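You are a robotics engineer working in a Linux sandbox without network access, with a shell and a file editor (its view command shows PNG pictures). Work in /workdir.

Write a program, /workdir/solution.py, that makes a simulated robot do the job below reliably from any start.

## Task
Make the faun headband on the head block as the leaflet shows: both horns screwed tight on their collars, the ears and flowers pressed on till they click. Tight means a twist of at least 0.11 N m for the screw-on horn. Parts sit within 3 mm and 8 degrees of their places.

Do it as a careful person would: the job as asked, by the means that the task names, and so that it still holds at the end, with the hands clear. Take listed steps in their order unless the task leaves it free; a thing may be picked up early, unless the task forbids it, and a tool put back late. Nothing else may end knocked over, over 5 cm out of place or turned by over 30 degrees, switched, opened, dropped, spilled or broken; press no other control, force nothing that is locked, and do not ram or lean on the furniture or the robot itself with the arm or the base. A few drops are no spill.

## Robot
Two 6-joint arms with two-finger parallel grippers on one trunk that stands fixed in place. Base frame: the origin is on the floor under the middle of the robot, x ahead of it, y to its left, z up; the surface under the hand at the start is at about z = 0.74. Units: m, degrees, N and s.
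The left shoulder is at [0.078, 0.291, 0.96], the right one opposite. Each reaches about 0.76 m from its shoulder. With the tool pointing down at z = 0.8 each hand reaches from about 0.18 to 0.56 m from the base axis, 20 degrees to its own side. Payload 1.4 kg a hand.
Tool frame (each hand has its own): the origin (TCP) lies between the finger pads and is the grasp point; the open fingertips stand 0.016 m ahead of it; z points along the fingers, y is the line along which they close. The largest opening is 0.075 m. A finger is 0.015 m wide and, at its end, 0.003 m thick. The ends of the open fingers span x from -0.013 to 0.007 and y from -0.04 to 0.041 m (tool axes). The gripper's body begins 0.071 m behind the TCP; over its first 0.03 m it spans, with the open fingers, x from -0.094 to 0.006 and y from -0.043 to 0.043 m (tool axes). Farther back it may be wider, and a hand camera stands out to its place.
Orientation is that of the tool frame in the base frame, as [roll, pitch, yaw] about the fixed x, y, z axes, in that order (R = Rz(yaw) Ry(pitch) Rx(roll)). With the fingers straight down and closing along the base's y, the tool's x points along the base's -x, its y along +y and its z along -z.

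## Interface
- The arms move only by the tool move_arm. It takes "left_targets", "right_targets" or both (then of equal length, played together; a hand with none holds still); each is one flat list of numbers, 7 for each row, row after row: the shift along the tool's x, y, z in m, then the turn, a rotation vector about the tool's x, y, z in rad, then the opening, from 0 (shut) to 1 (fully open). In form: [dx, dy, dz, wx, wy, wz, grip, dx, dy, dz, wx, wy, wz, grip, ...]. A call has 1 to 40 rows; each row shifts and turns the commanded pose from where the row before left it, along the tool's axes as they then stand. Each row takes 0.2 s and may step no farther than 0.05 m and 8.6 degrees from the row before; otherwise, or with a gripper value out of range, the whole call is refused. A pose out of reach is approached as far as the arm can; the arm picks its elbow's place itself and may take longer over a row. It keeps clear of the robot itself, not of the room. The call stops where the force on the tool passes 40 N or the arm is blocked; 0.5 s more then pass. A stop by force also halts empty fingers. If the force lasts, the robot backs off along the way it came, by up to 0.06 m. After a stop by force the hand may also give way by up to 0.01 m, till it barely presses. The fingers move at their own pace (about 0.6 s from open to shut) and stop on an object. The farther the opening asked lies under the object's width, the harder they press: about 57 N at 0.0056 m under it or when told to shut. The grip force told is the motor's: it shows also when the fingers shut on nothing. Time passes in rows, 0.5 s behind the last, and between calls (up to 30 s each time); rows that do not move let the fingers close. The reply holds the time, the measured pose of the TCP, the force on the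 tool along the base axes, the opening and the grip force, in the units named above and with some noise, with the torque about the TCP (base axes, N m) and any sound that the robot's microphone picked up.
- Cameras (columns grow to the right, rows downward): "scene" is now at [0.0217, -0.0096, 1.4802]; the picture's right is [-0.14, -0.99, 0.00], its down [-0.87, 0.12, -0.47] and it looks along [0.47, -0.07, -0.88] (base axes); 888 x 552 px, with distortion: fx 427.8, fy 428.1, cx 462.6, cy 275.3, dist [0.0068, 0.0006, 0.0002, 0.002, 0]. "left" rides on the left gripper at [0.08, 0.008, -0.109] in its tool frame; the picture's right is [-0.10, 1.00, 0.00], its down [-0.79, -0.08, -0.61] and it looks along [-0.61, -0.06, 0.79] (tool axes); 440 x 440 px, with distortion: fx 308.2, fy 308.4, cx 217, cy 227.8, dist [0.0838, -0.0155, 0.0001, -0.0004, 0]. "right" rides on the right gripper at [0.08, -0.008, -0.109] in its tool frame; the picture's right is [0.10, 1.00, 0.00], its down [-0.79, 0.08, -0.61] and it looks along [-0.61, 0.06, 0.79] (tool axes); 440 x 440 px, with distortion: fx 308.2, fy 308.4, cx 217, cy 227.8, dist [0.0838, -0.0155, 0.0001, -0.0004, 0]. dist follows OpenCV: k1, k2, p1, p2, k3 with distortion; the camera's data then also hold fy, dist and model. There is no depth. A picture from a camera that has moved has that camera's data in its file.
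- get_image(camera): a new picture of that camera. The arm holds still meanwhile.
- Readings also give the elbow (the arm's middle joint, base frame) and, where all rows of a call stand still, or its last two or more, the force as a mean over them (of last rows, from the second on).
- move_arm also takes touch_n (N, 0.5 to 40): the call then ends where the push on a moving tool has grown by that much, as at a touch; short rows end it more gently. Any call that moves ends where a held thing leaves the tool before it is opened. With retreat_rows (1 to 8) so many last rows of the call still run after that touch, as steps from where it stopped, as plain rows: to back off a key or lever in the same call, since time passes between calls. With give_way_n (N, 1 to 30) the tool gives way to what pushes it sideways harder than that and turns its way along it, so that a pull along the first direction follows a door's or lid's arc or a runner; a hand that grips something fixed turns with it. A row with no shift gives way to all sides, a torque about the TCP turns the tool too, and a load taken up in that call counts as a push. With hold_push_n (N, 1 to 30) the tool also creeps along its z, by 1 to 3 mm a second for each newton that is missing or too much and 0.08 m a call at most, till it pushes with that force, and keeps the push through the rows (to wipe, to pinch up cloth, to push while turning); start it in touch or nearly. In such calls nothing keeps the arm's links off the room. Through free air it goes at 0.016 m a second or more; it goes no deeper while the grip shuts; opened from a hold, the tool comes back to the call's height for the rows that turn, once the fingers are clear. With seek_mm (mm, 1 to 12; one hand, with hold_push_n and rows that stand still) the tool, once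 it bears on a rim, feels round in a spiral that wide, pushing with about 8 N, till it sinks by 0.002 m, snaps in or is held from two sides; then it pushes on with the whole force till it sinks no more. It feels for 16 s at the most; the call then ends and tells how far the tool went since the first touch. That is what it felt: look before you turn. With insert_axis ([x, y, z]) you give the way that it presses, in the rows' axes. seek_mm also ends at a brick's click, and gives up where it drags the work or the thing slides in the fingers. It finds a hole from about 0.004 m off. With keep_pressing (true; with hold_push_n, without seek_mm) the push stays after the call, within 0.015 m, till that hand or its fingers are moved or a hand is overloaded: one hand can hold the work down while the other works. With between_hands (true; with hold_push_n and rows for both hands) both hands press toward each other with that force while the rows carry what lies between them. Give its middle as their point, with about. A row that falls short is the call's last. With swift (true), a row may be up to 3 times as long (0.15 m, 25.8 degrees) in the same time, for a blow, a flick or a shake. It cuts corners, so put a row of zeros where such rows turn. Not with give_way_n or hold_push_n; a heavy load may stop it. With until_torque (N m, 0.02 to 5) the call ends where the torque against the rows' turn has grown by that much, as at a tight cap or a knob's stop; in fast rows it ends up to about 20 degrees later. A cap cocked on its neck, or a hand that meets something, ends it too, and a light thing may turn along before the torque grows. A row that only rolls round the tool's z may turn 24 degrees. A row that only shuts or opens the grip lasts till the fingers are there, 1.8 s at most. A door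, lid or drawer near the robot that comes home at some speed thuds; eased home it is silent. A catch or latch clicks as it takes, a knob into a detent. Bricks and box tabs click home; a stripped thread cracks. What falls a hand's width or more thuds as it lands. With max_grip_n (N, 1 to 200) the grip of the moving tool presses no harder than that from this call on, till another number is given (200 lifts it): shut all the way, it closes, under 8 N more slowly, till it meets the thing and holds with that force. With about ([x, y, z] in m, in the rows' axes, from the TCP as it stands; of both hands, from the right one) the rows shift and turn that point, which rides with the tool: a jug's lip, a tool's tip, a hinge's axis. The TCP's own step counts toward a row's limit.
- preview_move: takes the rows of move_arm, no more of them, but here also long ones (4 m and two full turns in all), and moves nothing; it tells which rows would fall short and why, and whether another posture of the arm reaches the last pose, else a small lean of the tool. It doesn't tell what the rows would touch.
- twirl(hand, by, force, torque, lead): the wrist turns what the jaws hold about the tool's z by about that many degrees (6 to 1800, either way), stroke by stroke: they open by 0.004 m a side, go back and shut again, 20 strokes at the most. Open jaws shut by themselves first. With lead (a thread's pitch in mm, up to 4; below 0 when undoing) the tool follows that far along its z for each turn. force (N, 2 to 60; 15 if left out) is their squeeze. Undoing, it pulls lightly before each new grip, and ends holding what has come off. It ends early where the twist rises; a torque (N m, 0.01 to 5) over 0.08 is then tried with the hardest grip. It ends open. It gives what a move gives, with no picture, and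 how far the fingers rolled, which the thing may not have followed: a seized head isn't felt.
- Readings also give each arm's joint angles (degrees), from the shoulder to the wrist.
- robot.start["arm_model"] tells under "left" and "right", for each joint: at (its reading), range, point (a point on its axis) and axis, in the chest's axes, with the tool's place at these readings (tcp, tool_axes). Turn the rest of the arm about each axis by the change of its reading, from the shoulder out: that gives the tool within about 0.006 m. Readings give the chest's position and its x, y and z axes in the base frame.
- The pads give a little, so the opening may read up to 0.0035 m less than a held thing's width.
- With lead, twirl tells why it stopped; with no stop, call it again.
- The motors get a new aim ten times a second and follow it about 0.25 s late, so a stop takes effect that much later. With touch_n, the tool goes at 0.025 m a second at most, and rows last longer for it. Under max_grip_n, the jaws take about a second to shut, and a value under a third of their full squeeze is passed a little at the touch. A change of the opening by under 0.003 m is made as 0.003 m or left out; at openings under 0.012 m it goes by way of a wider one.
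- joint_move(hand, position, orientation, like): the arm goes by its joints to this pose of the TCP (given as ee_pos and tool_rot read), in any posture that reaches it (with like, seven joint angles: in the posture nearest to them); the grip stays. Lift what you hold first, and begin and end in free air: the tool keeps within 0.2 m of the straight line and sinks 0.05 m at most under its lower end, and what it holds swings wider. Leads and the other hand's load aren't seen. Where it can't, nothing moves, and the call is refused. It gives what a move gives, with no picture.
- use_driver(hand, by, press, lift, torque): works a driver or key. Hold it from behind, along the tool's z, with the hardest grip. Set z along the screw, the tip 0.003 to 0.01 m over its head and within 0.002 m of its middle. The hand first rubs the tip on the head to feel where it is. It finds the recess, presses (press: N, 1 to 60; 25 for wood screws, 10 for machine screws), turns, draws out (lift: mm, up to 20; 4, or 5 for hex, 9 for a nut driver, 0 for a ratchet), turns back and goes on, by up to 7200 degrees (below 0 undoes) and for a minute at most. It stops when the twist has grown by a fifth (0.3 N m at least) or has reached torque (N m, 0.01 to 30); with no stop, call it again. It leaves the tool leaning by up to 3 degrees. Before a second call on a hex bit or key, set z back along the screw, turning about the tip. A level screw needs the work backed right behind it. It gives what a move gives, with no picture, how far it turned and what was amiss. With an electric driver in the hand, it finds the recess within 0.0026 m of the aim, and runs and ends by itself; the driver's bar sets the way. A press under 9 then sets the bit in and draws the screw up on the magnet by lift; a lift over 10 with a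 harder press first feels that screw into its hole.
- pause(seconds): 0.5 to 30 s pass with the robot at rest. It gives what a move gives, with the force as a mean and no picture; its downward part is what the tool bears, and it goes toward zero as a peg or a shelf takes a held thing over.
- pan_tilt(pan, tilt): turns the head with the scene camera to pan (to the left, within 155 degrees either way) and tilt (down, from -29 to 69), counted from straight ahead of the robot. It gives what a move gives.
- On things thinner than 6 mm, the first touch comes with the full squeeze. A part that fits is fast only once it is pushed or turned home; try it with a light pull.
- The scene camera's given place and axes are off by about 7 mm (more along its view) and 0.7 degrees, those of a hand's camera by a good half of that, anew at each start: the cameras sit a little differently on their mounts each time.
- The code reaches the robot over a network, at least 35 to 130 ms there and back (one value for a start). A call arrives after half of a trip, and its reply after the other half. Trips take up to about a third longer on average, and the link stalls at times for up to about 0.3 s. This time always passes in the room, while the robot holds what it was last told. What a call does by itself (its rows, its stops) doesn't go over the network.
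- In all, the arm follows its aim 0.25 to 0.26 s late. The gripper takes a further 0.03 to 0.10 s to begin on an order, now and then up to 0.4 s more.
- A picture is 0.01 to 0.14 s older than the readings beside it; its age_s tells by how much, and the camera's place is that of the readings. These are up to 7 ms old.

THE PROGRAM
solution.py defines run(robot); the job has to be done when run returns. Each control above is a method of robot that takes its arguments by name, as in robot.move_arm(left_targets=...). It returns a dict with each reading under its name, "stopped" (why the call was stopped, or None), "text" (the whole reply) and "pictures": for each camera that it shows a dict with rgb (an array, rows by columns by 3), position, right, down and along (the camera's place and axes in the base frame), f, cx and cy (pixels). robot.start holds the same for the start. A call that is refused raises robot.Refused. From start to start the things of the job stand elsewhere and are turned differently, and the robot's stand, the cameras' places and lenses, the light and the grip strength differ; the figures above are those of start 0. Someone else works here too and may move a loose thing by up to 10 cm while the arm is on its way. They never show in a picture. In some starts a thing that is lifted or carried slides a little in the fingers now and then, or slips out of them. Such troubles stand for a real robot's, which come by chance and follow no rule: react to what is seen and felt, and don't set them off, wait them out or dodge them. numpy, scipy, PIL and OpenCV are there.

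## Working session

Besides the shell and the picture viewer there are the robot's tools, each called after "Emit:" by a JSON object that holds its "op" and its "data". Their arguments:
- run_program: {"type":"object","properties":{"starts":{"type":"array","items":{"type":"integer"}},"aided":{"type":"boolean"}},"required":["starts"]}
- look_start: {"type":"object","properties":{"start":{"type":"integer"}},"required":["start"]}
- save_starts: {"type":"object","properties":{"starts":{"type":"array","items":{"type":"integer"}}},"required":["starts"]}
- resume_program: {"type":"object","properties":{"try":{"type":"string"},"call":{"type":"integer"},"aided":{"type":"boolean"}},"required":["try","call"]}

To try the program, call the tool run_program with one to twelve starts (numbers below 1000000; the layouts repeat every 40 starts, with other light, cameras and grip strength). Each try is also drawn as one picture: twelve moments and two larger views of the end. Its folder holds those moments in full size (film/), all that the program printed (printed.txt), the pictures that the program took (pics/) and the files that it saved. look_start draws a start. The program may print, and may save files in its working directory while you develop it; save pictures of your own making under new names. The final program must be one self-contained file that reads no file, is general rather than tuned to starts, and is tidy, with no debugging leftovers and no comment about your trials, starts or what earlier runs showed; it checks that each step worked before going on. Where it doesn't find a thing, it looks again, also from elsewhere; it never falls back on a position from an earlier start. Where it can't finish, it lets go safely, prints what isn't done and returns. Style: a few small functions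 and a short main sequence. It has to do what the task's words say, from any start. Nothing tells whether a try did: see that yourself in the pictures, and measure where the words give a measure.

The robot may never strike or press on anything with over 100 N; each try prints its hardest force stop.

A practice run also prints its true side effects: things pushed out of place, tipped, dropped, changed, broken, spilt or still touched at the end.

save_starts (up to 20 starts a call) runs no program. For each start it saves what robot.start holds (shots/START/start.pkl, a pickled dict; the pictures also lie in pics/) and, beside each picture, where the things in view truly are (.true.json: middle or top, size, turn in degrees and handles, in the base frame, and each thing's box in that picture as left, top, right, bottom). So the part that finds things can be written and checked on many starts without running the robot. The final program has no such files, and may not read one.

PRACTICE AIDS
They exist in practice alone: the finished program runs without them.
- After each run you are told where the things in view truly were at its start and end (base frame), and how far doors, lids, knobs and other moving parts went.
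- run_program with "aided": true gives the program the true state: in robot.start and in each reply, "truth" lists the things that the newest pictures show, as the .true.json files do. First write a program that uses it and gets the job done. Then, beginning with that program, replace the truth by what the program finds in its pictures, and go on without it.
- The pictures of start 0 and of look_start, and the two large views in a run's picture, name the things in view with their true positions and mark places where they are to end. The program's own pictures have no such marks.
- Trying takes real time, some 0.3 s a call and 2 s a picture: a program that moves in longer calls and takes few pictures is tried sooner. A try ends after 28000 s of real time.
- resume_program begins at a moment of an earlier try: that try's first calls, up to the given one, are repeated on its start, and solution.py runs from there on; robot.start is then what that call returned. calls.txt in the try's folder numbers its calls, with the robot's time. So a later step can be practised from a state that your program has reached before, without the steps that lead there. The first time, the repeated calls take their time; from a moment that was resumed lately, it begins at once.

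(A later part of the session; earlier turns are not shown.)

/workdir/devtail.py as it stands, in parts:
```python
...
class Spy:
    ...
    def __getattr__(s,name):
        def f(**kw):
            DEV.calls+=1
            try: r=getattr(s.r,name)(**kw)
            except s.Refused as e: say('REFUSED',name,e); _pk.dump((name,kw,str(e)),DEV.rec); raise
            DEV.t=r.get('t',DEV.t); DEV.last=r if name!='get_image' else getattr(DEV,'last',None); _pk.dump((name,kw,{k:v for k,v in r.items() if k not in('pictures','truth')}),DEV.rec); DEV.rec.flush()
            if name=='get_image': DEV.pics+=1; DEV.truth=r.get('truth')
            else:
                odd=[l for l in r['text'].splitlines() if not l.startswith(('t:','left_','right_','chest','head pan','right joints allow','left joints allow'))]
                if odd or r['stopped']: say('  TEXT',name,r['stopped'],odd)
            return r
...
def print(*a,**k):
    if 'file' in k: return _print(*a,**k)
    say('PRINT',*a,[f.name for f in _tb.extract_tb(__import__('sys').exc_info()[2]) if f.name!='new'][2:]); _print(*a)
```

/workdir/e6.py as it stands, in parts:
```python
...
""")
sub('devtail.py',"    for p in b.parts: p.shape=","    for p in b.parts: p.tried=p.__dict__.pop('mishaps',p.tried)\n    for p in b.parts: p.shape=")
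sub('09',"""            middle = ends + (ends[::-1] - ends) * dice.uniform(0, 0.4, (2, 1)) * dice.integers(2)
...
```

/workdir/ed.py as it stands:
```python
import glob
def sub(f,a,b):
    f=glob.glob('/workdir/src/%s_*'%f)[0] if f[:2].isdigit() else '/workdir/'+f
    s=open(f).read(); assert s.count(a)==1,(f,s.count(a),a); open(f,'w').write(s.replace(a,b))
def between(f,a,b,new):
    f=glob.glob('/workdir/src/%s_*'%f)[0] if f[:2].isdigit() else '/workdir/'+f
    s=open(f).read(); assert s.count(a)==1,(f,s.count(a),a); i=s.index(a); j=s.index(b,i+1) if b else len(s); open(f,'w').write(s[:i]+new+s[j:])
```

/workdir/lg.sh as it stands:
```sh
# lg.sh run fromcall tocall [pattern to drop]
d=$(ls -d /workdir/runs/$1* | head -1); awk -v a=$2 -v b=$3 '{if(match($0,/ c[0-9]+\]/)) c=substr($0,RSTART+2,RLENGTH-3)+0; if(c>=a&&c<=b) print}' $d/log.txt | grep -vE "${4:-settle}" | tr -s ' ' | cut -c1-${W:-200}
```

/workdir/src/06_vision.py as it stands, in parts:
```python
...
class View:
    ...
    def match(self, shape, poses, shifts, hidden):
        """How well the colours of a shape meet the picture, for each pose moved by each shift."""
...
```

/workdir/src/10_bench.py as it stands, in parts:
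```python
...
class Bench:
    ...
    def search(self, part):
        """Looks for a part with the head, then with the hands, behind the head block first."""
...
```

```bash
cd /workdir && W=150 sh lg.sh 024_start2 0 5000 "settle|   off|fingers| pic|force|adopt|GRABBED|STROKE .* False|CHECKP|pushed|PRESS" | sed 's/ head / h/; s/ band / b/' | cut -c1-135 | awk 'NR>16'
```

```text
[ 438.0 c199] PLAN left horn left w32 [ 0.47 0.13 -0.87] seat 0
[ 459.3 c213] LOWER left horn None [-0.9 0. -0.8 0.4 0.3 6.1] b[-0. -0.1 0.1 -0.3 -0.3 -0.1] h[-0.2 0. 0.2]
[ 475.1 c219] IS_HOME left horn False [ -0.2 1.8 -91. 0.2 -0.1 6.1] b[-0.1 0.1 -0.1 -0.1 -0.4 -0.1] h[-0.2 -0. 0.1]
[1011.8 c415] IS_HOME left horn True [-0.8 -0.8 0.8 0.4 1. 0.6] b[ 0.2 -0. 0. 0. -0.1 -0.3] h[ 0.2 -0.5 -0.5]
[1028.9 c420] PLAN right horn right w32 [0. 1. 0.] seat 0
[1051.7 c433] PLAN right horn right w32 [-0.09 0.99 0.04] seat 0
[1085.3 c454] LOWER right horn None [ 1.4 0. -0.8 -0.2 -0.3 8. ] b[-0.2 0. 0.1 -0.4 -0.4 -0.1] h[-0.4 -0.4 -0.3]
[1100.8 c460] IS_HOME right horn False [ 1.1 0. -91.4 0.4 0.1 6.9] b[ 0.2 0. 0. -0.3 0.1 -0.2] h[-0.5 -0.5 -0.3]
[1487.6 c591] TEXT move_arm stopped in row 9 (right hand): the torque grew by the amount asked; the commanded pose is now the measured 
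[1491.0 c595] STROKE right horn True [ 0.6 -0.8 -91.4 -0.4 0.8 1.4] b[-0. -0. -0. -0.3 0.2 -0.1] h[-0.1 -0.1 0.1]
[1499.3 c597] TEXT move_arm stopped in row 13 (right hand): the torque grew by the amount asked; the commanded pose is now the measured
[1502.9 c601] STROKE right horn True [ 0.8 -0.7 -91.4 -0.6 0.8 1.4] b[-0.2 -0. 0. -0.2 0.3 -0.1] h[-0. -0.2 0.1]
[1505.5 c604] IS_HOME right horn True [-0.3 -0.2 -1.1 -0.5 0. 0.8] b[-0.8 0. 0.1 -0.2 0.4 0.1] h[ 0.2 -1.3 0.3]
[1522.7 c609] PLAN left ear left w22 [-0.97 -0.26 0. ] table | left w22 [-0.71 0.71 0. ] table | right w22 [-0.97 0.26 0. ] air | left 
[1562.3 c627] PLAN left ear left w22 [-0.97 -0.26 0. ] table | left w22 [-0.71 0.71 0. ] table | right w22 [-0.97 0.26 0. ] air | left 
[1592.6 c638] TEXT move_arm stopped in row 1 (left hand): the held thing left the tool; the commanded pose is now the measured one ['st
[1605.9 c645] PLAN left ear left w22 [-0.71 -0.71 0. ] table | right w22 [-0.97 -0.26 0. ] air | left w37 [ 0.5 -0.77 -0.4 ] seat 0
[1637.1 c658] PLAN left ear left w22 [-0.69 -0.72 0.01] air | right w37 [ 0.87 -0.44 -0.23] table | right w37 [1. 0. 0.] seat 0
[1665.6 c664] PLAN left ear right w22 [ 0.87 -0.5 0. ] table | right w37 [1. 0. 0.] seat 0
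[1700.6 c676] PLAN left ear left w22 [-0.71 -0.7 0.02] table | right w22 [-0.97 -0.26 0. ] air | left w37 [ 0.5 -0.77 -0.4 ] seat 0
[1747.0 c688] PLAN left ear right w22 [-1. 0. 0.] air | left w37 [ 0.5 -0.77 -0.4 ] seat 0
[1775.9 c701] PLAN left ear right w22 [-1. 0.05 -0.02] air | left w37 [ 0.5 -0.77 -0.4 ] seat 0
[1800.2 c706] PLAN left ear left w37 [ 0.5 -0.77 -0.4 ] seat 0
[1827.9 c722] PLAN left ear left w37 [ 0.51 -0.76 -0.4 ] seat 0
[2027.6 c869] PRINT left ear: it does not go onto its pin ['carry', 'set_on', 'lower']
[2029.6 c870] PLAN left ear left w37 [ 0.55 -0.74 -0.39] seat 0
[2258.3 c1039] PRINT left ear: it does not go onto its pin ['carry', 'set_on', 'lower']
[2260.3 c1040] PLAN left ear left w37 [ 0.55 -0.74 -0.39] seat 0
[2487.2 c1201] PRINT left ear: it does not go onto its pin ['carry', 'set_on', 'lower']
[2489.2 c1202] PLAN left ear left w37 [ 0.54 -0.75 -0.39] seat 0
[2726.1 c1370] PRINT left ear: it does not go onto its pin ['carry', 'set_on', 'lower']
[2728.1 c1371] PLAN left ear left w37 [ 0.55 -0.74 -0.39] seat 0
[2961.3 c1536] PRINT left ear: it does not go onto its pin ['carry', 'set_on', 'lower']
[2963.3 c1537] PLAN left ear left w37 [ 0.55 -0.75 -0.38] seat 0
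[3204.1 c1706] PRINT left ear: it does not go onto its pin ['carry', 'set_on', 'lower']
[3206.1 c1707] PRINT FAILED Trouble('the left ear could not be fitted') []
[3206.1 c1707] 
[3241.0 c1719] PLAN right ear right w37 [-1. 0. -0.] table | left w22 [-0.71 -0.71 0. ] air | right w37 [ 0.5 0.77 -0.4 ] seat 0
[3268.9 c1732] PLAN right ear right w37 [-1. -0.02 -0.01] table | left w22 [-0.71 -0.71 0. ] air | right w37 [ 0.5 0.77 -0.4 ] seat 0
[3297.9 c1742] PLAN right ear left w22 [-0.71 -0.71 0. ] air | right w37 [ 0.5 0.77 -0.4 ] seat 0
[3334.3 c1756] PLAN right ear left w22 [-0.69 -0.72 0.02] air | right w37 [ 0.5 0.77 -0.4 ] seat 0
[3353.6 c1760] PLAN right ear right w37 [ 0.5 0.77 -0.4 ] seat 0
[3386.7 c1776] PLAN right ear right w37 [ 0.48 0.77 -0.42] seat 0
[3454.9 c1829] LOWER right ear None [-0.8 -0.3 0. 0.5 0.2 7.7] b[ 0.5 0.1 0.2 0. 0.5 -0.1] h[-0.3 0.2 0.3]
[3459.6 c1833] IS_HOME right ear True [-0.8 0.7 0.3 0.3 -0.3 1.9] b[ 0.4 0.1 0.2 0.1 0.5 -0.2] h[-0.3 0.3 0.3]
[3459.6 c1833] TOUCH right ear right 0 [ 0.68 0.68 0.26 0.18 0.18 -0.97]
[3487.9 c1846] TEXT move_arm None ['heard: snap']
[3491.3 c1850] IS_HOME right ear True [-0.4 0.3 1.4 -0.5 -0. 1. ] b[0.3 0.1 0.2 0.1 0.8 0.1] h[-0.2 0.1 0. ]
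[3503.3 c1855] PLAN left pink rose left w27 [ 0.68 -0.18 -0.71] seat -60
[3535.2 c1869] PLAN left pink rose left w27 [ 0.71 -0.15 -0.69] seat -45
[3773.0 c2037] PRINT left pink rose: it does not go onto its pin ['carry', 'set_on', 'lower']
[3775.0 c2038] PLAN left pink rose left w27 [ 0.8 -0.05 -0.6 ] seat 0
[4006.2 c2207] PRINT left pink rose: it does not go onto its pin ['carry', 'set_on', 'lower']
[4008.2 c2208] PLAN left pink rose left w27 [ 0.77 -0.05 -0.64] seat 45
[4234.6 c2377] PRINT left pink rose: it does not go onto its pin ['carry', 'set_on', 'lower']
[4236.6 c2378] PLAN left pink rose left w27 [ 0.75 0.01 -0.66] seat -75
[4420.3 c2505] LOWER left pink rose None [ -1.1 -0. -73.9 0.1 -0.3 6.2] b[ 0.1 -0.3 0.1 0. -0.2 -0.5] h[-0.2 0.4 0.1]
[4424.0 c2506] TEXT move_arm None ['heard: snap']
[4428.2 c2511] IS_HOME left pink rose True [ -0.8 -0.7 -72.3 0.5 0.8 0.2] b[ 0.3 -0.2 -0.1 -0. 0.3 -0.6] h[-0.4 0.5 0.3]
[4447.4 c2516] PLAN right pink rose right w27 [ 0.35 0.61 -0.71] seat 15
[4467.0 c2526] PLAN right pink rose right w27 [ 0.38 0.62 -0.69] seat 15
[4555.4 c2591] PRINT right pink rose: it does not go onto its pin ['carry', 'set_on', 'lower']
[4557.5 c2592] PLAN right pink rose right w27 [ 0.41 0.6 -0.69] seat -60
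[4682.6 c2678] LOWER right pink rose None [ 1.6 0. -60.4 1. -0.5 5.6] b[ 0.1 0. 0.1 0.4 0.2 -0.4] h[-0.5 0.5 0.4]
[4687.1 c2679] TEXT move_arm None ['heard: snap']
[4691.7 c2684] IS_HOME right pink rose True [ 2.7 -0.3 -61.1 -0.7 -0. 0.2] b[ 0.1 -0.1 0.1 0.3 -0.3 -0.3] h[-0.3 0.4 0.4]
[4709.7 c2690] PLAN left daisy right w27 [ 0.61 0.35 -0.71] seat 15
[4729.9 c2703] PLAN left daisy right w27 [ 0.75 0.36 -0.55] seat 15
[4900.8 c2823] PRINT left daisy: it does not go onto its pin ['carry', 'set_on', 'lower']
[4902.8 c2824] PLAN left daisy right w27 [ 0.75 0.44 -0.49] seat -45
[4933.9 c2837] TEXT move_arm None ["right hand out of reach, approached as far as the arm can: row 4 (row 4: the arm can't take that po
[4977.2 c2870] PRINT left daisy: the right arm cannot reach that far ['carry', 'set_on', 'lower', 'line']
[4977.2 c2870] PLAN left daisy right w27 [ 0.69 0.35 -0.63] seat 45
[5030.0 c2900] LOWER left daisy None [-4.6 -2.6 46.8 -0.3 -0.3 5.1] b[-1.7 -0.2 -0.1 -0.1 0.1 0.2] h[-0.2 -0.3 0.3]
[5043.8 c2905] TEXT move_arm stopped in row 13 (right hand): the arm was blocked; the commanded pose is now the measured one ['stops so
[5044.6 c2906] TEXT joint_move None ['stops so far: 1']
[5044.6 c2906] PRINT left daisy: the right arm was stopped: stopped in row 13 (right hand): the arm was blocked; the commanded pose is 
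[5046.6 c2907] TEXT move_arm None ['stops so far: 1']
[5046.6 c2907] PLAN left daisy right w27 [ 0.82 0.38 -0.42] seat -30
[5053.3 c2908] TEXT move_arm None ['stops so far: 1']
[5059.8 c2909] TEXT move_arm None ['stops so far: 1']
[5066.6 c2911] TEXT move_arm None ['stops so far: 1']
[5070.4 c2913] TEXT move_arm None ['stops so far: 1']
[5073.8 c2916] TEXT move_arm None ['stops so far: 1']
[5075.2 c2917] TEXT move_arm None ['stops so far: 1']
[5078.5 c2920] TEXT move_arm None ['stops so far: 1']
[5079.9 c2921] TEXT move_arm None ['stops so far: 1']
[5082.9 c2924] TEXT move_arm None ['stops so far: 1']
[5084.3 c2925] TEXT move_arm None ['stops so far: 1']
[5086.3 c2926] TEXT move_arm None ['stops so far: 1']
[5086.3 c2928] LOWER left daisy None [ -2.2 -1.1 -30.3 -1.1 0.6 6.2] b[ 0.1 -0.5 0.4 0.4 -0.3 -0.3] h[ 0.1 -0.3 -0.3]
[5090.3 c2929] TEXT move_arm None ['heard: snap', 'stops so far: 1']
[5091.5 c2930] TEXT move_arm None ['stops so far: 1']
[5092.9 c2931] TEXT move_arm None ['stops so far: 1']
[5094.9 c2932] TEXT move_arm None ['stops so far: 1']
[5094.9 c2934] IS_HOME left daisy True [ -3. -1.3 -28.7 -1.5 0.3 0.8] b[-0.1 -0.4 0.4 0.3 -0.1 -0.2] h[ 0.1 -0.4 -0.4]
[5102.4 c2935] TEXT move_arm None ['stops so far: 1']
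[5103.4 c2936] TEXT move_arm None ['stops so far: 1']
[5110.4 c2937] TEXT move_arm None ['stops so far: 1']
[5115.0 c2939] TEXT move_arm None ['stops so far: 1']
[5115.0 c2940] PRINT right daisy: it is not where it was ['inspect']
[5120.3 c2941] TEXT move_arm None ['stops so far: 1']
[5128.7 c2943] TEXT move_arm None ['stops so far: 1']
[5135.6 c2945] TEXT move_arm None ['stops so far: 1']
[5135.6 c2946] PRINT right daisy: it is not where it was ['inspect']
[5142.6 c2947] TEXT move_arm None ['stops so far: 1']
[5148.8 c2949] TEXT move_arm None ['stops so far: 1']
[5152.6 c2951] TEXT move_arm None ['stops so far: 1']
[5152.6 c2952] PRINT right daisy: it is not where it was ['inspect']
[5158.0 c2953] TEXT move_arm None ['stops so far: 1']
[5165.6 c2955] TEXT move_arm None ['stops so far: 1']
[5170.1 c2957] TEXT move_arm None ['stops so far: 1']
[5176.7 c2959] TEXT move_arm None ['stops so far: 1']
[5181.5 c2960] TEXT move_arm None ['stops so far: 1']
[5185.9 c2962] TEXT move_arm None ['stops so far: 1']
[5193.3 c2964] TEXT move_arm None ['stops so far: 1']
[5200.3 c2965] TEXT move_arm None ['stops so far: 1']
[5204.5 c2967] TEXT move_arm None ['stops so far: 1']
[5204.5 c2968] PLAN right daisy left w27 [ 0.61 0.35 -0.71] seat -45
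[5209.9 c2969] TEXT move_arm None ['stops so far: 1']
[5215.9 c2970] TEXT move_arm None ['stops so far: 1']
[5218.8 c2972] TEXT move_arm None ['stops so far: 1']
[5220.9 c2974] TEXT move_arm None ['stops so far: 1']
[5222.3 c2975] TEXT move_arm None ['stops so far: 1']
[5223.7 c2976] TEXT move_arm None ['stops so far: 1']
[5225.1 c2977] TEXT move_arm None ['stops so far: 1']
[5226.5 c2978] TEXT move_arm None ['stops so far: 1']
[5227.8 c2979] TEXT move_arm None ['stops so far: 1']
[5229.8 c2980] TEXT move_arm None ['stops so far: 1']
[5229.8 c2981] PLAN right daisy left w27 [ 0.65 0.4 -0.65] seat -90
[5239.3 c2982] TEXT move_arm None ['stops so far: 1']
[5245.5 c2984] TEXT move_arm None ['stops so far: 1']
[5248.2 c2986] TEXT move_arm None ['stops so far: 1']
[5251.4 c2989] TEXT move_arm None ['stops so far: 1']
[5252.8 c2990] TEXT move_arm None ['stops so far: 1']
[5254.2 c2991] TEXT move_arm None ['stops so far: 1']
[5255.6 c2992] TEXT move_arm None ['stops so far: 1']
[5256.9 c2993] TEXT move_arm None ['stops so far: 1']
[5258.3 c2994] TEXT move_arm None ['stops so far: 1']
[5259.7 c2995] TEXT move_arm None ['stops so far: 1']
[5261.1 c2996] TEXT move_arm None ['stops so far: 1']
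[5262.5 c2997] TEXT move_arm None ['stops so far: 1']
[5263.9 c2998] TEXT move_arm None ['stops so far: 1']
[5267.6 c3001] TEXT move_arm None ['stops so far: 1']
[5269.0 c3002] TEXT move_arm None ['stops so far: 1']
[5270.4 c3003] TEXT move_arm None ['stops so far: 1']
[5271.8 c3004] TEXT move_arm None ['stops so far: 1']
[5273.1 c3005] TEXT move_arm None ['stops so far: 1']
[5274.7 c3006] TEXT move_arm None ['stops so far: 1']
[5276.1 c3007] TEXT move_arm None ['stops so far: 1']
[5277.6 c3008] TEXT move_arm None ['stops so far: 1']
[5279.2 c3009] TEXT move_arm None ['stops so far: 1']
[5280.6 c3010] TEXT move_arm None ['stops so far: 1']
[5284.9 c3013] TEXT move_arm None ['stops so far: 1']
[5286.3 c3014] TEXT move_arm None ['stops so far: 1']
[5287.7 c3015] TEXT move_arm None ['stops so far: 1']
[5289.1 c3016] TEXT move_arm None ['stops so far: 1']
[5290.6 c3017] TEXT move_arm None ['stops so far: 1']
[5292.0 c3018] TEXT move_arm None ['stops so far: 1']
[5293.4 c3019] TEXT move_arm None ['stops so far: 1']
[5294.8 c3020] TEXT move_arm None ['stops so far: 1']
[5296.2 c3021] TEXT move_arm None ['stops so far: 1']
[5297.6 c3022] TEXT move_arm None ['stops so far: 1']
[5299.6 c3023] TEXT move_arm None ['stops so far: 1']
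[5299.6 c3025] LOWER right daisy None [ 0.4 -0.6 -90.4 -0.6 -0.1 3.3] b[-1.8 -0.3 0.4 -0.1 -0.1 0.1] h[ 0.2 -0.7 -0.1]
[5303.7 c3026] TEXT move_arm None ['heard: snap', 'stops so far: 1']
[5304.9 c3027] TEXT move_arm None ['stops so far: 1']
[5306.4 c3028] TEXT move_arm None ['stops so far: 1']
[5308.4 c3029] TEXT move_arm None ['stops so far: 1']
[5308.4 c3031] IS_HOME right daisy True [ -1.3 -1.8 -90.7 -0.1 -0.4 1.1] b[-0.1 -0.1 0.4 -0.1 -0.3 -0.3] h[ 0.4 -0.6 0. ]
[5315.8 c3032] TEXT move_arm None ['stops so far: 1']
[5316.7 c3033] TEXT move_arm None ['stops so far: 1']
[5321.8 c3034] TEXT move_arm None ['stops so far: 1']
[5328.4 c3036] TEXT move_arm None ['stops so far: 1']
[5328.4 c3037] PLAN sunflower left w27 [ 0.5 0.5 -0.71] seat -45
[5332.0 c3038] TEXT move_arm None ['stops so far: 1']
[5337.0 c3039] TEXT move_arm None ['stops so far: 1']
[5339.4 c3041] TEXT move_arm None ['stops so far: 1']
[5341.1 c3043] TEXT move_arm None ['stops so far: 1']
[5342.5 c3044] TEXT move_arm None ['stops so far: 1']
[5343.9 c3045] TEXT move_arm None ['stops so far: 1']
[5345.3 c3046] TEXT move_arm None ['stops so far: 1']
[5346.7 c3047] TEXT move_arm None ['stops so far: 1']
[5348.1 c3048] TEXT move_arm None ['stops so far: 1']
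[5350.1 c3049] TEXT move_arm None ['stops so far: 1']
[5350.1 c3050] PLAN sunflower left w27 [ 0.48 0.45 -0.75] seat -45
[5357.4 c3051] TEXT move_arm None ['stops so far: 1']
[5363.2 c3053] TEXT move_arm None ['stops so far: 1']
[5367.0 c3055] TEXT move_arm None ['stops so far: 1']
[5370.2 c3058] TEXT move_arm None ['stops so far: 1']
[5371.6 c3059] TEXT move_arm None ['stops so far: 1']
[5373.0 c3060] TEXT move_arm None ['stops so far: 1']
[5374.4 c3061] TEXT move_arm None ['stops so far: 1']
[5375.8 c3062] TEXT move_arm None ['stops so far: 1']
[5377.2 c3063] TEXT move_arm None ['stops so far: 1']
[5378.6 c3064] TEXT move_arm None ['stops so far: 1']
[5380.0 c3065] TEXT move_arm None ['stops so far: 1']
[5381.4 c3066] TEXT move_arm None ['stops so far: 1']
[5382.8 c3067] TEXT move_arm None ['stops so far: 1']
[5385.9 c3070] TEXT move_arm None ['stops so far: 1']
[5387.3 c3071] TEXT move_arm None ['stops so far: 1']
[5388.7 c3072] TEXT move_arm None ['stops so far: 1']
[5390.1 c3073] TEXT move_arm None ['stops so far: 1']
[5391.5 c3074] TEXT move_arm None ['stops so far: 1']
[5392.9 c3075] TEXT move_arm None ['stops so far: 1']
[5394.3 c3076] TEXT move_arm None ['stops so far: 1']
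[5395.8 c3077] TEXT move_arm None ['stops so far: 1']
[5397.2 c3078] TEXT move_arm None ['stops so far: 1']
[5398.6 c3079] TEXT move_arm None ['stops so far: 1']
[5401.7 c3082] TEXT move_arm None ['stops so far: 1']
[5403.1 c3083] TEXT move_arm None ['stops so far: 1']
[5404.5 c3084] TEXT move_arm None ['stops so far: 1']
[5405.9 c3085] TEXT move_arm None ['stops so far: 1']
[5407.3 c3086] TEXT move_arm None ['stops so far: 1']
[5408.8 c3087] TEXT move_arm None ['stops so far: 1']
[5410.2 c3088] TEXT move_arm None ['stops so far: 1']
< truncated lines 217-1219 >
...ve_arm None ['stops so far: 1']
[7196.2 c4326] TEXT move_arm None ['stops so far: 1']
[7198.4 c4327] TEXT move_arm None ['stops so far: 1']
[7201.7 c4330] TEXT move_arm None ['stops so far: 1']
[7203.1 c4331] TEXT move_arm None ['stops so far: 1']
[7204.4 c4332] TEXT move_arm None ['stops so far: 1']
[7205.8 c4333] TEXT move_arm None ['stops so far: 1']
[7207.2 c4334] TEXT move_arm None ['stops so far: 1']
[7208.6 c4335] TEXT move_arm None ['stops so far: 1']
[7210.0 c4336] TEXT move_arm None ['stops so far: 1']
[7211.4 c4337] TEXT move_arm None ['stops so far: 1']
[7212.8 c4338] TEXT move_arm None ['stops so far: 1']
[7214.2 c4339] TEXT move_arm None ['stops so far: 1']
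[7217.5 c4342] TEXT move_arm None ['stops so far: 1']
[7218.9 c4343] TEXT move_arm None ['stops so far: 1']
[7220.4 c4344] TEXT move_arm None ['stops so far: 1']
[7221.8 c4345] TEXT move_arm None ['stops so far: 1']
[7223.2 c4346] TEXT move_arm None ['stops so far: 1']
[7224.6 c4347] TEXT move_arm None ['stops so far: 1']
[7225.9 c4348] TEXT move_arm None ['stops so far: 1']
[7227.4 c4349] TEXT move_arm None ['stops so far: 1']
[7228.8 c4350] TEXT move_arm None ['stops so far: 1']
[7230.4 c4351] TEXT move_arm None ['stops so far: 1']
[7233.5 c4354] TEXT move_arm None ['stops so far: 1']
[7234.9 c4355] TEXT move_arm None ['stops so far: 1']
[7236.3 c4356] TEXT move_arm None ['stops so far: 1']
[7237.7 c4357] TEXT move_arm None ['stops so far: 1']
[7239.1 c4358] TEXT move_arm None ['stops so far: 1']
[7240.5 c4359] TEXT move_arm None ['stops so far: 1']
[7241.9 c4360] TEXT move_arm None ['stops so far: 1']
[7243.3 c4361] TEXT move_arm None ['stops so far: 1']
[7244.7 c4362] TEXT move_arm None ['stops so far: 1']
[7246.1 c4363] TEXT move_arm None ['stops so far: 1']
[7248.1 c4364] TEXT move_arm None ['stops so far: 1']
[7251.8 c4367] TEXT move_arm None ['stops so far: 1']
[7254.4 c4368] TEXT move_arm None ['stops so far: 1']
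[7257.8 c4371] TEXT move_arm None ['stops so far: 1']
[7259.1 c4372] TEXT move_arm None ['stops so far: 1']
[7260.5 c4373] TEXT move_arm None ['stops so far: 1']
[7261.9 c4374] TEXT move_arm None ['stops so far: 1']
[7263.3 c4375] TEXT move_arm None ['stops so far: 1']
[7264.7 c4376] TEXT move_arm None ['stops so far: 1']
[7266.1 c4377] TEXT move_arm None ['stops so far: 1']
[7267.5 c4378] TEXT move_arm None ['stops so far: 1']
[7268.9 c4379] TEXT move_arm None ['stops so far: 1']
[7270.3 c4380] TEXT move_arm None ['stops so far: 1']
[7273.3 c4383] TEXT move_arm None ['stops so far: 1']
[7274.7 c4384] TEXT move_arm None ['stops so far: 1']
[7276.1 c4385] TEXT move_arm None ['stops so far: 1']
[7277.5 c4386] TEXT move_arm None ['stops so far: 1']
[7278.9 c4387] TEXT move_arm None ['stops so far: 1']
[7280.3 c4388] TEXT move_arm None ['stops so far: 1']
[7281.6 c4389] TEXT move_arm None ['stops so far: 1']
[7283.0 c4390] TEXT move_arm None ['stops so far: 1']
[7284.4 c4391] TEXT move_arm None ['stops so far: 1']
[7285.8 c4392] TEXT move_arm None ['stops so far: 1']
[7289.0 c4395] TEXT move_arm None ['stops so far: 1']
[7290.4 c4396] TEXT move_arm None ['stops so far: 1']
[7291.7 c4397] TEXT move_arm None ['stops so far: 1']
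[7293.1 c4398] TEXT move_arm None ['stops so far: 1']
[7294.5 c4399] TEXT move_arm None ['stops so far: 1']
[7295.9 c4400] TEXT move_arm None ['stops so far: 1']
[7297.3 c4401] TEXT move_arm None ['stops so far: 1']
[7298.7 c4402] TEXT move_arm None ['stops so far: 1']
[7300.1 c4403] TEXT move_arm None ['stops so far: 1']
[7301.5 c4404] TEXT move_arm None ['stops so far: 1']
[7303.5 c4405] TEXT move_arm None ['stops so far: 1']
[7307.1 c4408] TEXT move_arm None ['stops so far: 1']
[7307.1 c4408] PRINT sunflower: it does not go onto its pin ['carry', 'set_on', 'lower']
[7309.1 c4409] TEXT move_arm None ['stops so far: 1']
[7311.1 c4410] TEXT move_arm None ['stops so far: 1']
[7311.1 c4410] PLAN sunflower left w27 [ 0.49 0.62 -0.61] seat -45
[7329.5 c4411] TEXT move_arm None ['stops so far: 1']
[7331.1 c4412] TEXT move_arm None ['stops so far: 1']
[7338.4 c4414] TEXT move_arm None ['stops so far: 1']
[7341.8 c4416] TEXT move_arm None ['stops so far: 1']
[7345.4 c4419] TEXT move_arm None ['stops so far: 1']
[7346.7 c4420] TEXT move_arm None ['stops so far: 1']
[7348.1 c4421] TEXT move_arm None ['stops so far: 1']
[7349.5 c4422] TEXT move_arm None ['stops so far: 1']
[7350.9 c4423] TEXT move_arm None ['stops so far: 1']
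[7352.4 c4424] TEXT move_arm None ['stops so far: 1']
[7353.8 c4425] TEXT move_arm None ['stops so far: 1']
[7355.2 c4426] TEXT move_arm None ['stops so far: 1']
[7356.6 c4427] TEXT move_arm None ['stops so far: 1']
[7358.0 c4428] TEXT move_arm None ['stops so far: 1']
[7361.8 c4431] TEXT move_arm None ['stops so far: 1']
[7363.2 c4432] TEXT move_arm None ['stops so far: 1']
[7364.7 c4433] TEXT move_arm None ['stops so far: 1']
[7366.1 c4434] TEXT move_arm None ['stops so far: 1']
[7367.5 c4435] TEXT move_arm None ['stops so far: 1']
[7368.9 c4436] TEXT move_arm None ['stops so far: 1']
[7370.4 c4437] TEXT move_arm None ['stops so far: 1']
[7371.8 c4438] TEXT move_arm None ['stops so far: 1']
[7373.1 c4439] TEXT move_arm None ['stops so far: 1']
[7374.5 c4440] TEXT move_arm None ['stops so far: 1']
[7377.7 c4443] TEXT move_arm None ['stops so far: 1']
[7379.1 c4444] TEXT move_arm None ['stops so far: 1']
[7380.5 c4445] TEXT move_arm None ['stops so far: 1']
[7381.9 c4446] TEXT move_arm None ['stops so far: 1']
[7383.2 c4447] TEXT move_arm None ['stops so far: 1']
[7384.6 c4448] TEXT move_arm None ['stops so far: 1']
[7386.0 c4449] TEXT move_arm None ['stops so far: 1']
[7387.4 c4450] TEXT move_arm None ['stops so far: 1']
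[7388.8 c4451] TEXT move_arm None ['stops so far: 1']
[7390.2 c4452] TEXT move_arm None ['stops so far: 1']
[7392.0 c4453] TEXT move_arm None ['stops so far: 1']
[7395.6 c4456] TEXT move_arm None ['stops so far: 1']
[7397.6 c4457] TEXT move_arm None ['stops so far: 1']
[7400.6 c4460] TEXT move_arm None ['stops so far: 1']
[7402.0 c4461] TEXT move_arm None ['stops so far: 1']
[7403.4 c4462] TEXT move_arm None ['stops so far: 1']
[7404.8 c4463] TEXT move_arm None ['stops so far: 1']
[7406.2 c4464] TEXT move_arm None ['stops so far: 1']
[7407.6 c4465] TEXT move_arm None ['stops so far: 1']
[7409.0 c4466] TEXT move_arm None ['stops so far: 1']
[7410.5 c4467] TEXT move_arm None ['stops so far: 1']
[7412.1 c4468] TEXT move_arm None ['stops so far: 1']
[7413.4 c4469] TEXT move_arm None ['stops so far: 1']
[7416.6 c4472] TEXT move_arm None ['stops so far: 1']
[7418.0 c4473] TEXT move_arm None ['stops so far: 1']
[7419.4 c4474] TEXT move_arm None ['stops so far: 1']
[7420.8 c4475] TEXT move_arm None ['stops so far: 1']
[7422.1 c4476] TEXT move_arm None ['stops so far: 1']
[7423.5 c4477] TEXT move_arm None ['stops so far: 1']
[7424.9 c4478] TEXT move_arm None ['stops so far: 1']
[7426.3 c4479] TEXT move_arm None ['stops so far: 1']
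[7427.8 c4480] TEXT move_arm None ['stops so far: 1']
[7429.2 c4481] TEXT move_arm None ['stops so far: 1']
[7432.2 c4484] TEXT move_arm None ['stops so far: 1']
[7433.6 c4485] TEXT move_arm None ['stops so far: 1']
[7435.0 c4486] TEXT move_arm None ['stops so far: 1']
[7436.4 c4487] TEXT move_arm None ['stops so far: 1']
[7437.8 c4488] TEXT move_arm None ['stops so far: 1']
[7439.2 c4489] TEXT move_arm None ['stops so far: 1']
[7440.6 c4490] TEXT move_arm None ['stops so far: 1']
[7442.1 c4491] TEXT move_arm None ['stops so far: 1']
[7443.4 c4492] TEXT move_arm None ['stops so far: 1']
[7444.9 c4493] TEXT move_arm None ['stops so far: 1']
[7447.1 c4494] TEXT move_arm None ['stops so far: 1']
[7450.7 c4497] TEXT move_arm None ['stops so far: 1']
[7452.7 c4498] TEXT move_arm None ['stops so far: 1']
[7456.2 c4501] TEXT move_arm None ['stops so far: 1']
[7457.6 c4502] TEXT move_arm None ['stops so far: 1']
[7459.0 c4503] TEXT move_arm None ['stops so far: 1']
[7460.3 c4504] TEXT move_arm None ['stops so far: 1']
[7461.7 c4505] TEXT move_arm None ['stops so far: 1']
[7463.1 c4506] TEXT move_arm None ['stops so far: 1']
[7464.5 c4507] TEXT move_arm None ['stops so far: 1']
[7465.9 c4508] TEXT move_arm None ['stops so far: 1']
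[7467.3 c4509] TEXT move_arm None ['stops so far: 1']
[7468.7 c4510] TEXT move_arm None ['stops so far: 1']
[7471.8 c4513] TEXT move_arm None ['stops so far: 1']
[7473.2 c4514] TEXT move_arm None ['stops so far: 1']
[7474.6 c4515] TEXT move_arm None ['stops so far: 1']
[7476.0 c4516] TEXT move_arm None ['stops so far: 1']
[7477.4 c4517] TEXT move_arm None ['stops so far: 1']
[7478.7 c4518] TEXT move_arm None ['stops so far: 1']
[7480.1 c4519] TEXT move_arm None ['stops so far: 1']
[7481.5 c4520] TEXT move_arm None ['stops so far: 1']
[7482.9 c4521] TEXT move_arm None ['stops so far: 1']
[7484.3 c4522] TEXT move_arm None ['stops so far: 1']
[7487.4 c4525] TEXT move_arm None ['stops so far: 1']
[7488.8 c4526] TEXT move_arm None ['stops so far: 1']
[7490.2 c4527] TEXT move_arm None ['stops so far: 1']
[7491.6 c4528] TEXT move_arm None ['stops so far: 1']
[7492.9 c4529] TEXT move_arm None ['stops so far: 1']
[7494.3 c4530] TEXT move_arm None ['stops so far: 1']
[7495.7 c4531] TEXT move_arm None ['stops so far: 1']
[7497.1 c4532] TEXT move_arm None ['stops so far: 1']
[7498.5 c4533] TEXT move_arm None ['stops so far: 1']
[7499.9 c4534] TEXT move_arm None ['stops so far: 1']
[7501.9 c4535] TEXT move_arm None ['stops so far: 1']
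[7505.4 c4538] TEXT move_arm None ['stops so far: 1']
[7507.2 c4539] TEXT move_arm None ['stops so far: 1']
[7510.5 c4542] TEXT move_arm None ['stops so far: 1']
[7511.9 c4543] TEXT move_arm None ['stops so far: 1']
[7513.4 c4544] TEXT move_arm None ['stops so far: 1']
[7514.8 c4545] TEXT move_arm None ['stops so far: 1']
[7516.2 c4546] TEXT move_arm None ['stops so far: 1']
[7517.6 c4547] TEXT move_arm None ['stops so far: 1']
[7519.0 c4548] TEXT move_arm None ['stops so far: 1']
[7520.5 c4549] TEXT move_arm None ['stops so far: 1']
[7521.9 c4550] TEXT move_arm None ['stops so far: 1']
[7523.3 c4551] TEXT move_arm None ['stops so far: 1']
[7526.5 c4554] TEXT move_arm None ['stops so far: 1']
[7527.9 c4555] TEXT move_arm None ['stops so far: 1']
[7529.3 c4556] TEXT move_arm None ['stops so far: 1']
[7530.7 c4557] TEXT move_arm None ['stops so far: 1']
[7532.1 c4558] TEXT move_arm None ['stops so far: 1']
[7533.5 c4559] TEXT move_arm None ['stops so far: 1']
[7534.9 c4560] TEXT move_arm None ['stops so far: 1']
[7536.2 c4561] TEXT move_arm None ['stops so far: 1']
[7537.6 c4562] TEXT move_arm None ['stops so far: 1']
[7539.0 c4563] TEXT move_arm None ['stops so far: 1']
[7542.2 c4566] TEXT move_arm None ['stops so far: 1']
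[7543.6 c4567] TEXT move_arm None ['stops so far: 1']
[7545.0 c4568] TEXT move_arm None ['stops so far: 1']
[7546.4 c4569] TEXT move_arm None ['stops so far: 1']
[7547.8 c4570] TEXT move_arm None ['stops so far: 1']
[7549.2 c4571] TEXT move_arm None ['stops so far: 1']
[7550.6 c4572] TEXT move_arm None ['stops so far: 1']
[7552.0 c4573] TEXT move_arm None ['stops so far: 1']
[7553.4 c4574] TEXT move_arm None ['stops so far: 1']
[7554.8 c4575] TEXT move_arm None ['stops so far: 1']
[7556.6 c4576] TEXT move_arm None ['stops so far: 1']
[7560.1 c4579] TEXT move_arm None ['stops so far: 1']
[7560.1 c4579] PRINT sunflower: it does not go onto its pin ['carry', 'set_on', 'lower']
[7562.1 c4580] TEXT move_arm None ['stops so far: 1']
[7562.1 c4580] PRINT FAILED Trouble('the sunflower could not be fitted') []
[7562.1 c4580] 
[7564.1 c4581] TEXT move_arm None ['stops so far: 1']
[7569.1 c4582] TEXT move_arm None ['stops so far: 1']
[7578.7 c4583] TEXT move_arm None ['stops so far: 1']
[7581.6 c4585] TEXT move_arm None ['stops so far: 1']
[7583.0 c4586] TEXT move_arm None ['stops so far: 1']
[7585.0 c4587] TEXT move_arm None ['stops so far: 1']
[7589.4 c4588] TEXT move_arm None ['stops so far: 1']
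[7595.4 c4589] TEXT move_arm None ['stops so far: 1']
[7603.8 c4591] TEXT move_arm None ['stops so far: 1']
[7603.8 c4592] PLAN red rose right w27 [ 0.5 0.5 -0.71] seat 30
[7608.0 c4593] TEXT move_arm None ['stops so far: 1']
[7610.4 c4594] TEXT move_arm None ['stops so far: 1']
[7612.7 c4596] TEXT move_arm None ['stops so far: 1']
[7614.5 c4598] TEXT move_arm None ['stops so far: 1']
[7615.9 c4599] TEXT move_arm None ['stops so far: 1']
[7617.2 c4600] TEXT move_arm None ['stops so far: 1']
[7619.2 c4601] TEXT move_arm None ['stops so far: 1']
[7619.2 c4602] PLAN red rose right w27 [ 0.52 0.49 -0.7 ] seat 30
[7628.2 c4603] TEXT move_arm None ['stops so far: 1']
[7630.6 c4605] TEXT move_arm None ['stops so far: 1']
[7635.6 c4606] TEXT move_arm None ['stops so far: 1']
[7638.6 c4608] TEXT move_arm None ['stops so far: 1']
[7641.8 c4611] TEXT move_arm None ['stops so far: 1']
[7643.2 c4612] TEXT move_arm None ['stops so far: 1']
[7644.6 c4613] TEXT move_arm None ['stops so far: 1']
[7646.0 c4614] TEXT move_arm None ['stops so far: 1']
[7647.4 c4615] TEXT move_arm None ['stops so far: 1']
[7648.8 c4616] TEXT move_arm None ['stops so far: 1']
[7650.2 c4617] TEXT move_arm None ['stops so far: 1']
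[7651.5 c4618] TEXT move_arm None ['stops so far: 1']
[7654.6 c4621] TEXT move_arm None ['stops so far: 1']
[7656.0 c4622] TEXT move_arm None ['stops so far: 1']
[7657.4 c4623] TEXT move_arm None ['stops so far: 1']
[7658.8 c4624] TEXT move_arm None ['stops so far: 1']
[7660.2 c4625] TEXT move_arm None ['stops so far: 1']
[7661.6 c4626] TEXT move_arm None ['stops so far: 1']
[7662.9 c4627] TEXT move_arm None ['stops so far: 1']
[7664.3 c4628] TEXT move_arm None ['stops so far: 1']
[7665.7 c4629] TEXT move_arm None ['stops so far: 1']
[7667.2 c4630] TEXT move_arm None ['stops so far: 1']
[7670.2 c4633] TEXT move_arm None ['stops so far: 1']
[7671.6 c4634] TEXT move_arm None ['stops so far: 1']
[7672.9 c4635] TEXT move_arm None ['stops so far: 1']
[7674.3 c4636] TEXT move_arm None ['stops so far: 1']
[7675.7 c4637] TEXT move_arm None ['stops so far: 1']
[7677.1 c4638] TEXT move_arm None ['stops so far: 1']
[7678.5 c4639] TEXT move_arm None ['stops so far: 1']
[7679.9 c4640] TEXT move_arm None ['stops so far: 1']
[7681.3 c4641] TEXT move_arm None ['stops so far: 1']
[7682.7 c4642] TEXT move_arm None ['stops so far: 1']
[7684.9 c4643] TEXT move_arm None ['stops so far: 1']
[7684.9 c4645] LOWER red rose None [-0.3 -0.5 29.8 0.6 0.3 6.4] b[ 0.2 0.2 -0.1 0.1 0.6 -0.1] h[ 0.7 -0.9 0.6]
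[7688.9 c4646] TEXT move_arm None ['heard: snap', 'stops so far: 1']
[7690.1 c4647] TEXT move_arm None ['stops so far: 1']
[7691.1 c4648] TEXT move_arm None ['stops so far: 1']
[7693.1 c4649] TEXT move_arm None ['stops so far: 1']
[7693.1 c4651] IS_HOME red rose True [-0.2 -0.5 29.9 -0.2 -0.1 0.1] b[ 0.2 0. 0. 0. 0.2 -0.2] h[ 0.7 -0.9 0.4]
[7693.1 c4653] STRAIGHT [ 0.2 0. -0. 0.1 0.1 -0.2] [np.float64(-0.2), np.float64(0.8), np.float64(0.8), np.float64(0.3), np.float64(0.4
[7693.1 c4653] PRINT The faun headband is made. []
[7702.5 c4654] TEXT move_arm None ['stops so far: 1']
[7709.1 c4655] TEXT move_arm None ['stops so far: 1']
```

```bash
cd /workdir && python - <<'E'
from ed import *
sub('devtail.py',"'left joints allow'))]","'left joints allow','stops so far'))]")
E
sed -i "/TEXT move_arm None \['stops so far: 1'\]/d" runs/024_start2/log.txt
cat > ins.py <<'E'
import re,sys,glob,numpy as np
# each lowering: hover offset of last look (+ later settle), result
for run in sys.argv[2:]:
  for d in sorted(glob.glob('/workdir/runs/%s'%run)):
    L=open(d+'/log.txt').read().splitlines(); name=None; seq=[]; out={}
    lastc=0; prev=None; st=[]
    for l in L:
        m=re.match(r'\[ *([\d.]+) c(\d+)\] +(.*)',l)
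        if not m: continue
        t,c,x=float(m[1]),int(m[2]),m[3]
        if x.startswith('PLAN'): name=re.match(r'PLAN (.*?) (left|right) w',x)[1]; prev=None; st=[]
        if x.startswith('settle'): st.append((x.split()[2][0],int(x.split()[3]),c))
        if x.startswith('off'):
            v=[float(a) for a in re.findall(r'-?\d+\.?\d*',x)]
            if st and prev and c-st[-1][2]==3:
                out.setdefault(name,[]).append(f"c{c} {''.join(a+str(n) for a,n,_ in st)} ({prev[3]},{prev[4]},{prev[5]})>({v[3]},{v[4]},{v[5]})"); st=[]; prev=None
            else: prev=v
    for k,v in out.items():
        if re.search(sys.argv[1],k): print(d[-7:],k,len(v)); [print('   ',a) for a in v[:7]+v[7:][-1:]]
E
python ins.py "ear|rose|daisy|sun" '024_start*'
```

```text
_start2 left ear 24
    c767 F10F10F10 (-0.4,-3.7,13.3)>(-2.0,-4.6,11.7)
    c808 F10F10F10 (-1.8,-2.2,12.8)>(-2.2,-5.6,11.0)
    c849 F10F10F10 (0.7,-0.9,13.6)>(-2.5,-5.4,10.7)
    c868 F10T0 (-0.4,-0.4,12.3)>(-0.8,-1.6,8.8)
    c915 F10F10F10 (1.6,-1.4,16.6)>(-3.5,-6.6,11.2)
    c956 F10F10F10 (-0.2,-0.6,11.7)>(3.0,-3.4,10.6)
    c997 F10F10F10 (3.3,0.0,14.5)>(-0.7,-2.1,9.5)
    c1705 F10F10F10 (2.8,0.7,15.6)>(-2.3,-4.3,10.8)
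_start2 right ear 4
    c1792 T3T0 (0.0,-0.1,12.5)>(0.5,0.2,7.9)
    c1803 T2T0 (0.3,-0.5,13.8)>(0.9,0.7,8.8)
    c1818 T6T0 (0.0,0.2,13.1)>(2.4,1.9,10.7)
    c1829 T2T0 (0.1,-0.4,13.7)>(0.5,0.2,7.7)
_start2 left pink rose 15
    c1913 F10F10F10 (-3.4,-3.7,8.6)>(-3.8,-4.1,7.7)
    c1954 F10F10F10 (-0.4,-2.8,10.4)>(-3.6,-4.4,7.6)
    c1995 F10F10F10 (-1.9,-3.3,9.3)>(-2.4,-7.3,8.6)
    c2036 F10F10F10 (-3.1,-2.2,8.6)>(-8.2,-2.3,2.3)
    c2083 F10F10F10 (-2.6,-6.8,10.3)>(-3.3,-9.0,7.6)
    c2124 F10F10F10 (-0.3,-4.2,11.6)>(-2.1,-9.8,7.4)
    c2165 F10F10F10 (-2.7,-7.1,10.4)>(-4.2,-6.8,4.9)
    c2505 F10F10F10 (-1.4,0.2,7.4)>(0.1,-0.3,6.2)
_start2 right pink rose 6
    c2545 T2T1T1 (-0.7,-0.2,9.5)>(0.7,-0.2,6.8)
    c2559 T2T1T0 (0.3,-0.2,10.3)>(2.0,-0.3,7.9)
    c2573 T2T1T0 (-0.4,-0.3,9.0)>(1.2,-0.2,7.3)
    c2590 T4T2T0 (0.5,-0.3,9.8)>(1.0,0.8,7.4)
    c2637 F10F10F10 (-0.8,0.6,8.2)>(2.5,-3.0,7.2)
    c2678 F10F10F10 (-0.1,-0.8,12.5)>(1.0,-0.5,5.6)
_start2 left daisy 7
    c2735 F10T8T0 (-0.1,-0.3,10.0)>(3.4,-0.8,7.4)
    c2756 T4T5T1 (-0.5,-1.0,9.6)>(3.9,0.9,8.0)
    c2793 T6F10F10 (0.1,0.2,10.6)>(3.6,-0.0,7.8)
    c2822 T3T5F10 (-1.1,-0.3,10.0)>(3.7,-1.8,7.7)
    c2869 F11F10T9 (-2.7,-0.0,6.8)>(3.5,-2.4,8.1)
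    c2900 T5T4T6 (8.5,0.6,13.5)>(-0.3,-0.3,5.1)
    c2928 T2T2T2 (1.1,-1.0,11.3)>(-1.1,0.6,6.2)
_start2 right daisy 1
    c3025 F10F10F10 (-7.6,-1.0,5.3)>(-0.6,-0.1,3.3)
_start2 sunflower 36
    c3094 F10F10F10 (-1.9,-3.0,9.5)>(-3.4,-5.8,8.0)
    c3135 F10F10F10 (-1.7,-2.8,10.8)>(-2.9,-5.8,8.0)
    c3176 F10F10F10 (-2.5,-3.5,11.3)>(-6.6,-8.7,3.7)
    c3217 F10F10F10 (-2.4,-2.4,10.7)>(-6.2,-7.8,3.0)
    c3264 F10F10F10 (-4.7,-5.2,9.8)>(-6.3,-7.2,2.5)
    c3305 F10F10F10 (-4.1,-6.4,11.0)>(-4.7,-6.8,7.8)
    c3346 F10F10F10 (-4.2,-5.7,10.0)>(-5.9,-7.5,3.7)
    c4578 F10F10F10 (-1.0,-1.3,10.1)>(-2.9,-3.0,7.8)
_start2 red rose 1
    c4645 T8F10F10 (0.7,-0.3,10.1)>(0.6,0.3,6.4)
_start7 left ear 1
    c840 F10F10F10 (0.4,0.1,12.4)>(-0.3,0.5,2.5)
_start7 right ear 1
    c939 T4T2T0 (0.5,0.4,13.0)>(-0.2,0.2,7.6)
_start7 left pink rose 1
    c1009 F10T4T0 (0.0,-0.0,9.7)>(-0.2,0.5,2.0)
_start7 right pink rose 4
    c1075 F10F10F10 (0.2,-0.3,8.3)>(-0.2,-0.0,7.3)
    c1155 T6T3T3 (-0.4,-0.7,10.4)>(-0.2,1.0,6.8)
    c1169 T5T0 (0.1,0.6,10.3)>(-0.2,0.9,7.2)
    c1180 T2T0 (-0.0,0.1,10.2)>(-0.5,-1.2,2.1)
_start7 left daisy 1
    c1243 T5F10F10 (-0.3,-0.4,10.1)>(-0.7,0.2,2.1)
_start7 right daisy 4
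    c1288 T8T0 (-0.4,-0.6,10.0)>(0.8,-1.1,8.1)
    c1325 F10F10T6 (-1.1,0.2,9.4)>(3.3,0.5,8.7)
    c1335 T1T0 (-0.1,-0.6,9.4)>(0.8,-0.0,7.0)
    c1376 F10F10F10 (0.9,-0.2,9.3)>(-0.5,0.4,3.2)
_start7 sunflower 3
    c1445 F10F10F10 (4.0,0.8,12.3)>(-0.6,1.3,7.3)
    c1464 F10T0 (0.1,-0.2,10.4)>(-0.7,0.2,7.1)
    c1502 T7F10F10 (-0.6,-0.7,10.4)>(-1.3,0.5,4.1)
_start7 red rose 2
    c1544 T4T1T1 (0.8,0.1,11.2)>(1.0,1.7,7.7)
    c1566 T5T6T0 (0.1,-0.2,9.9)>(-0.1,1.4,6.4)
```

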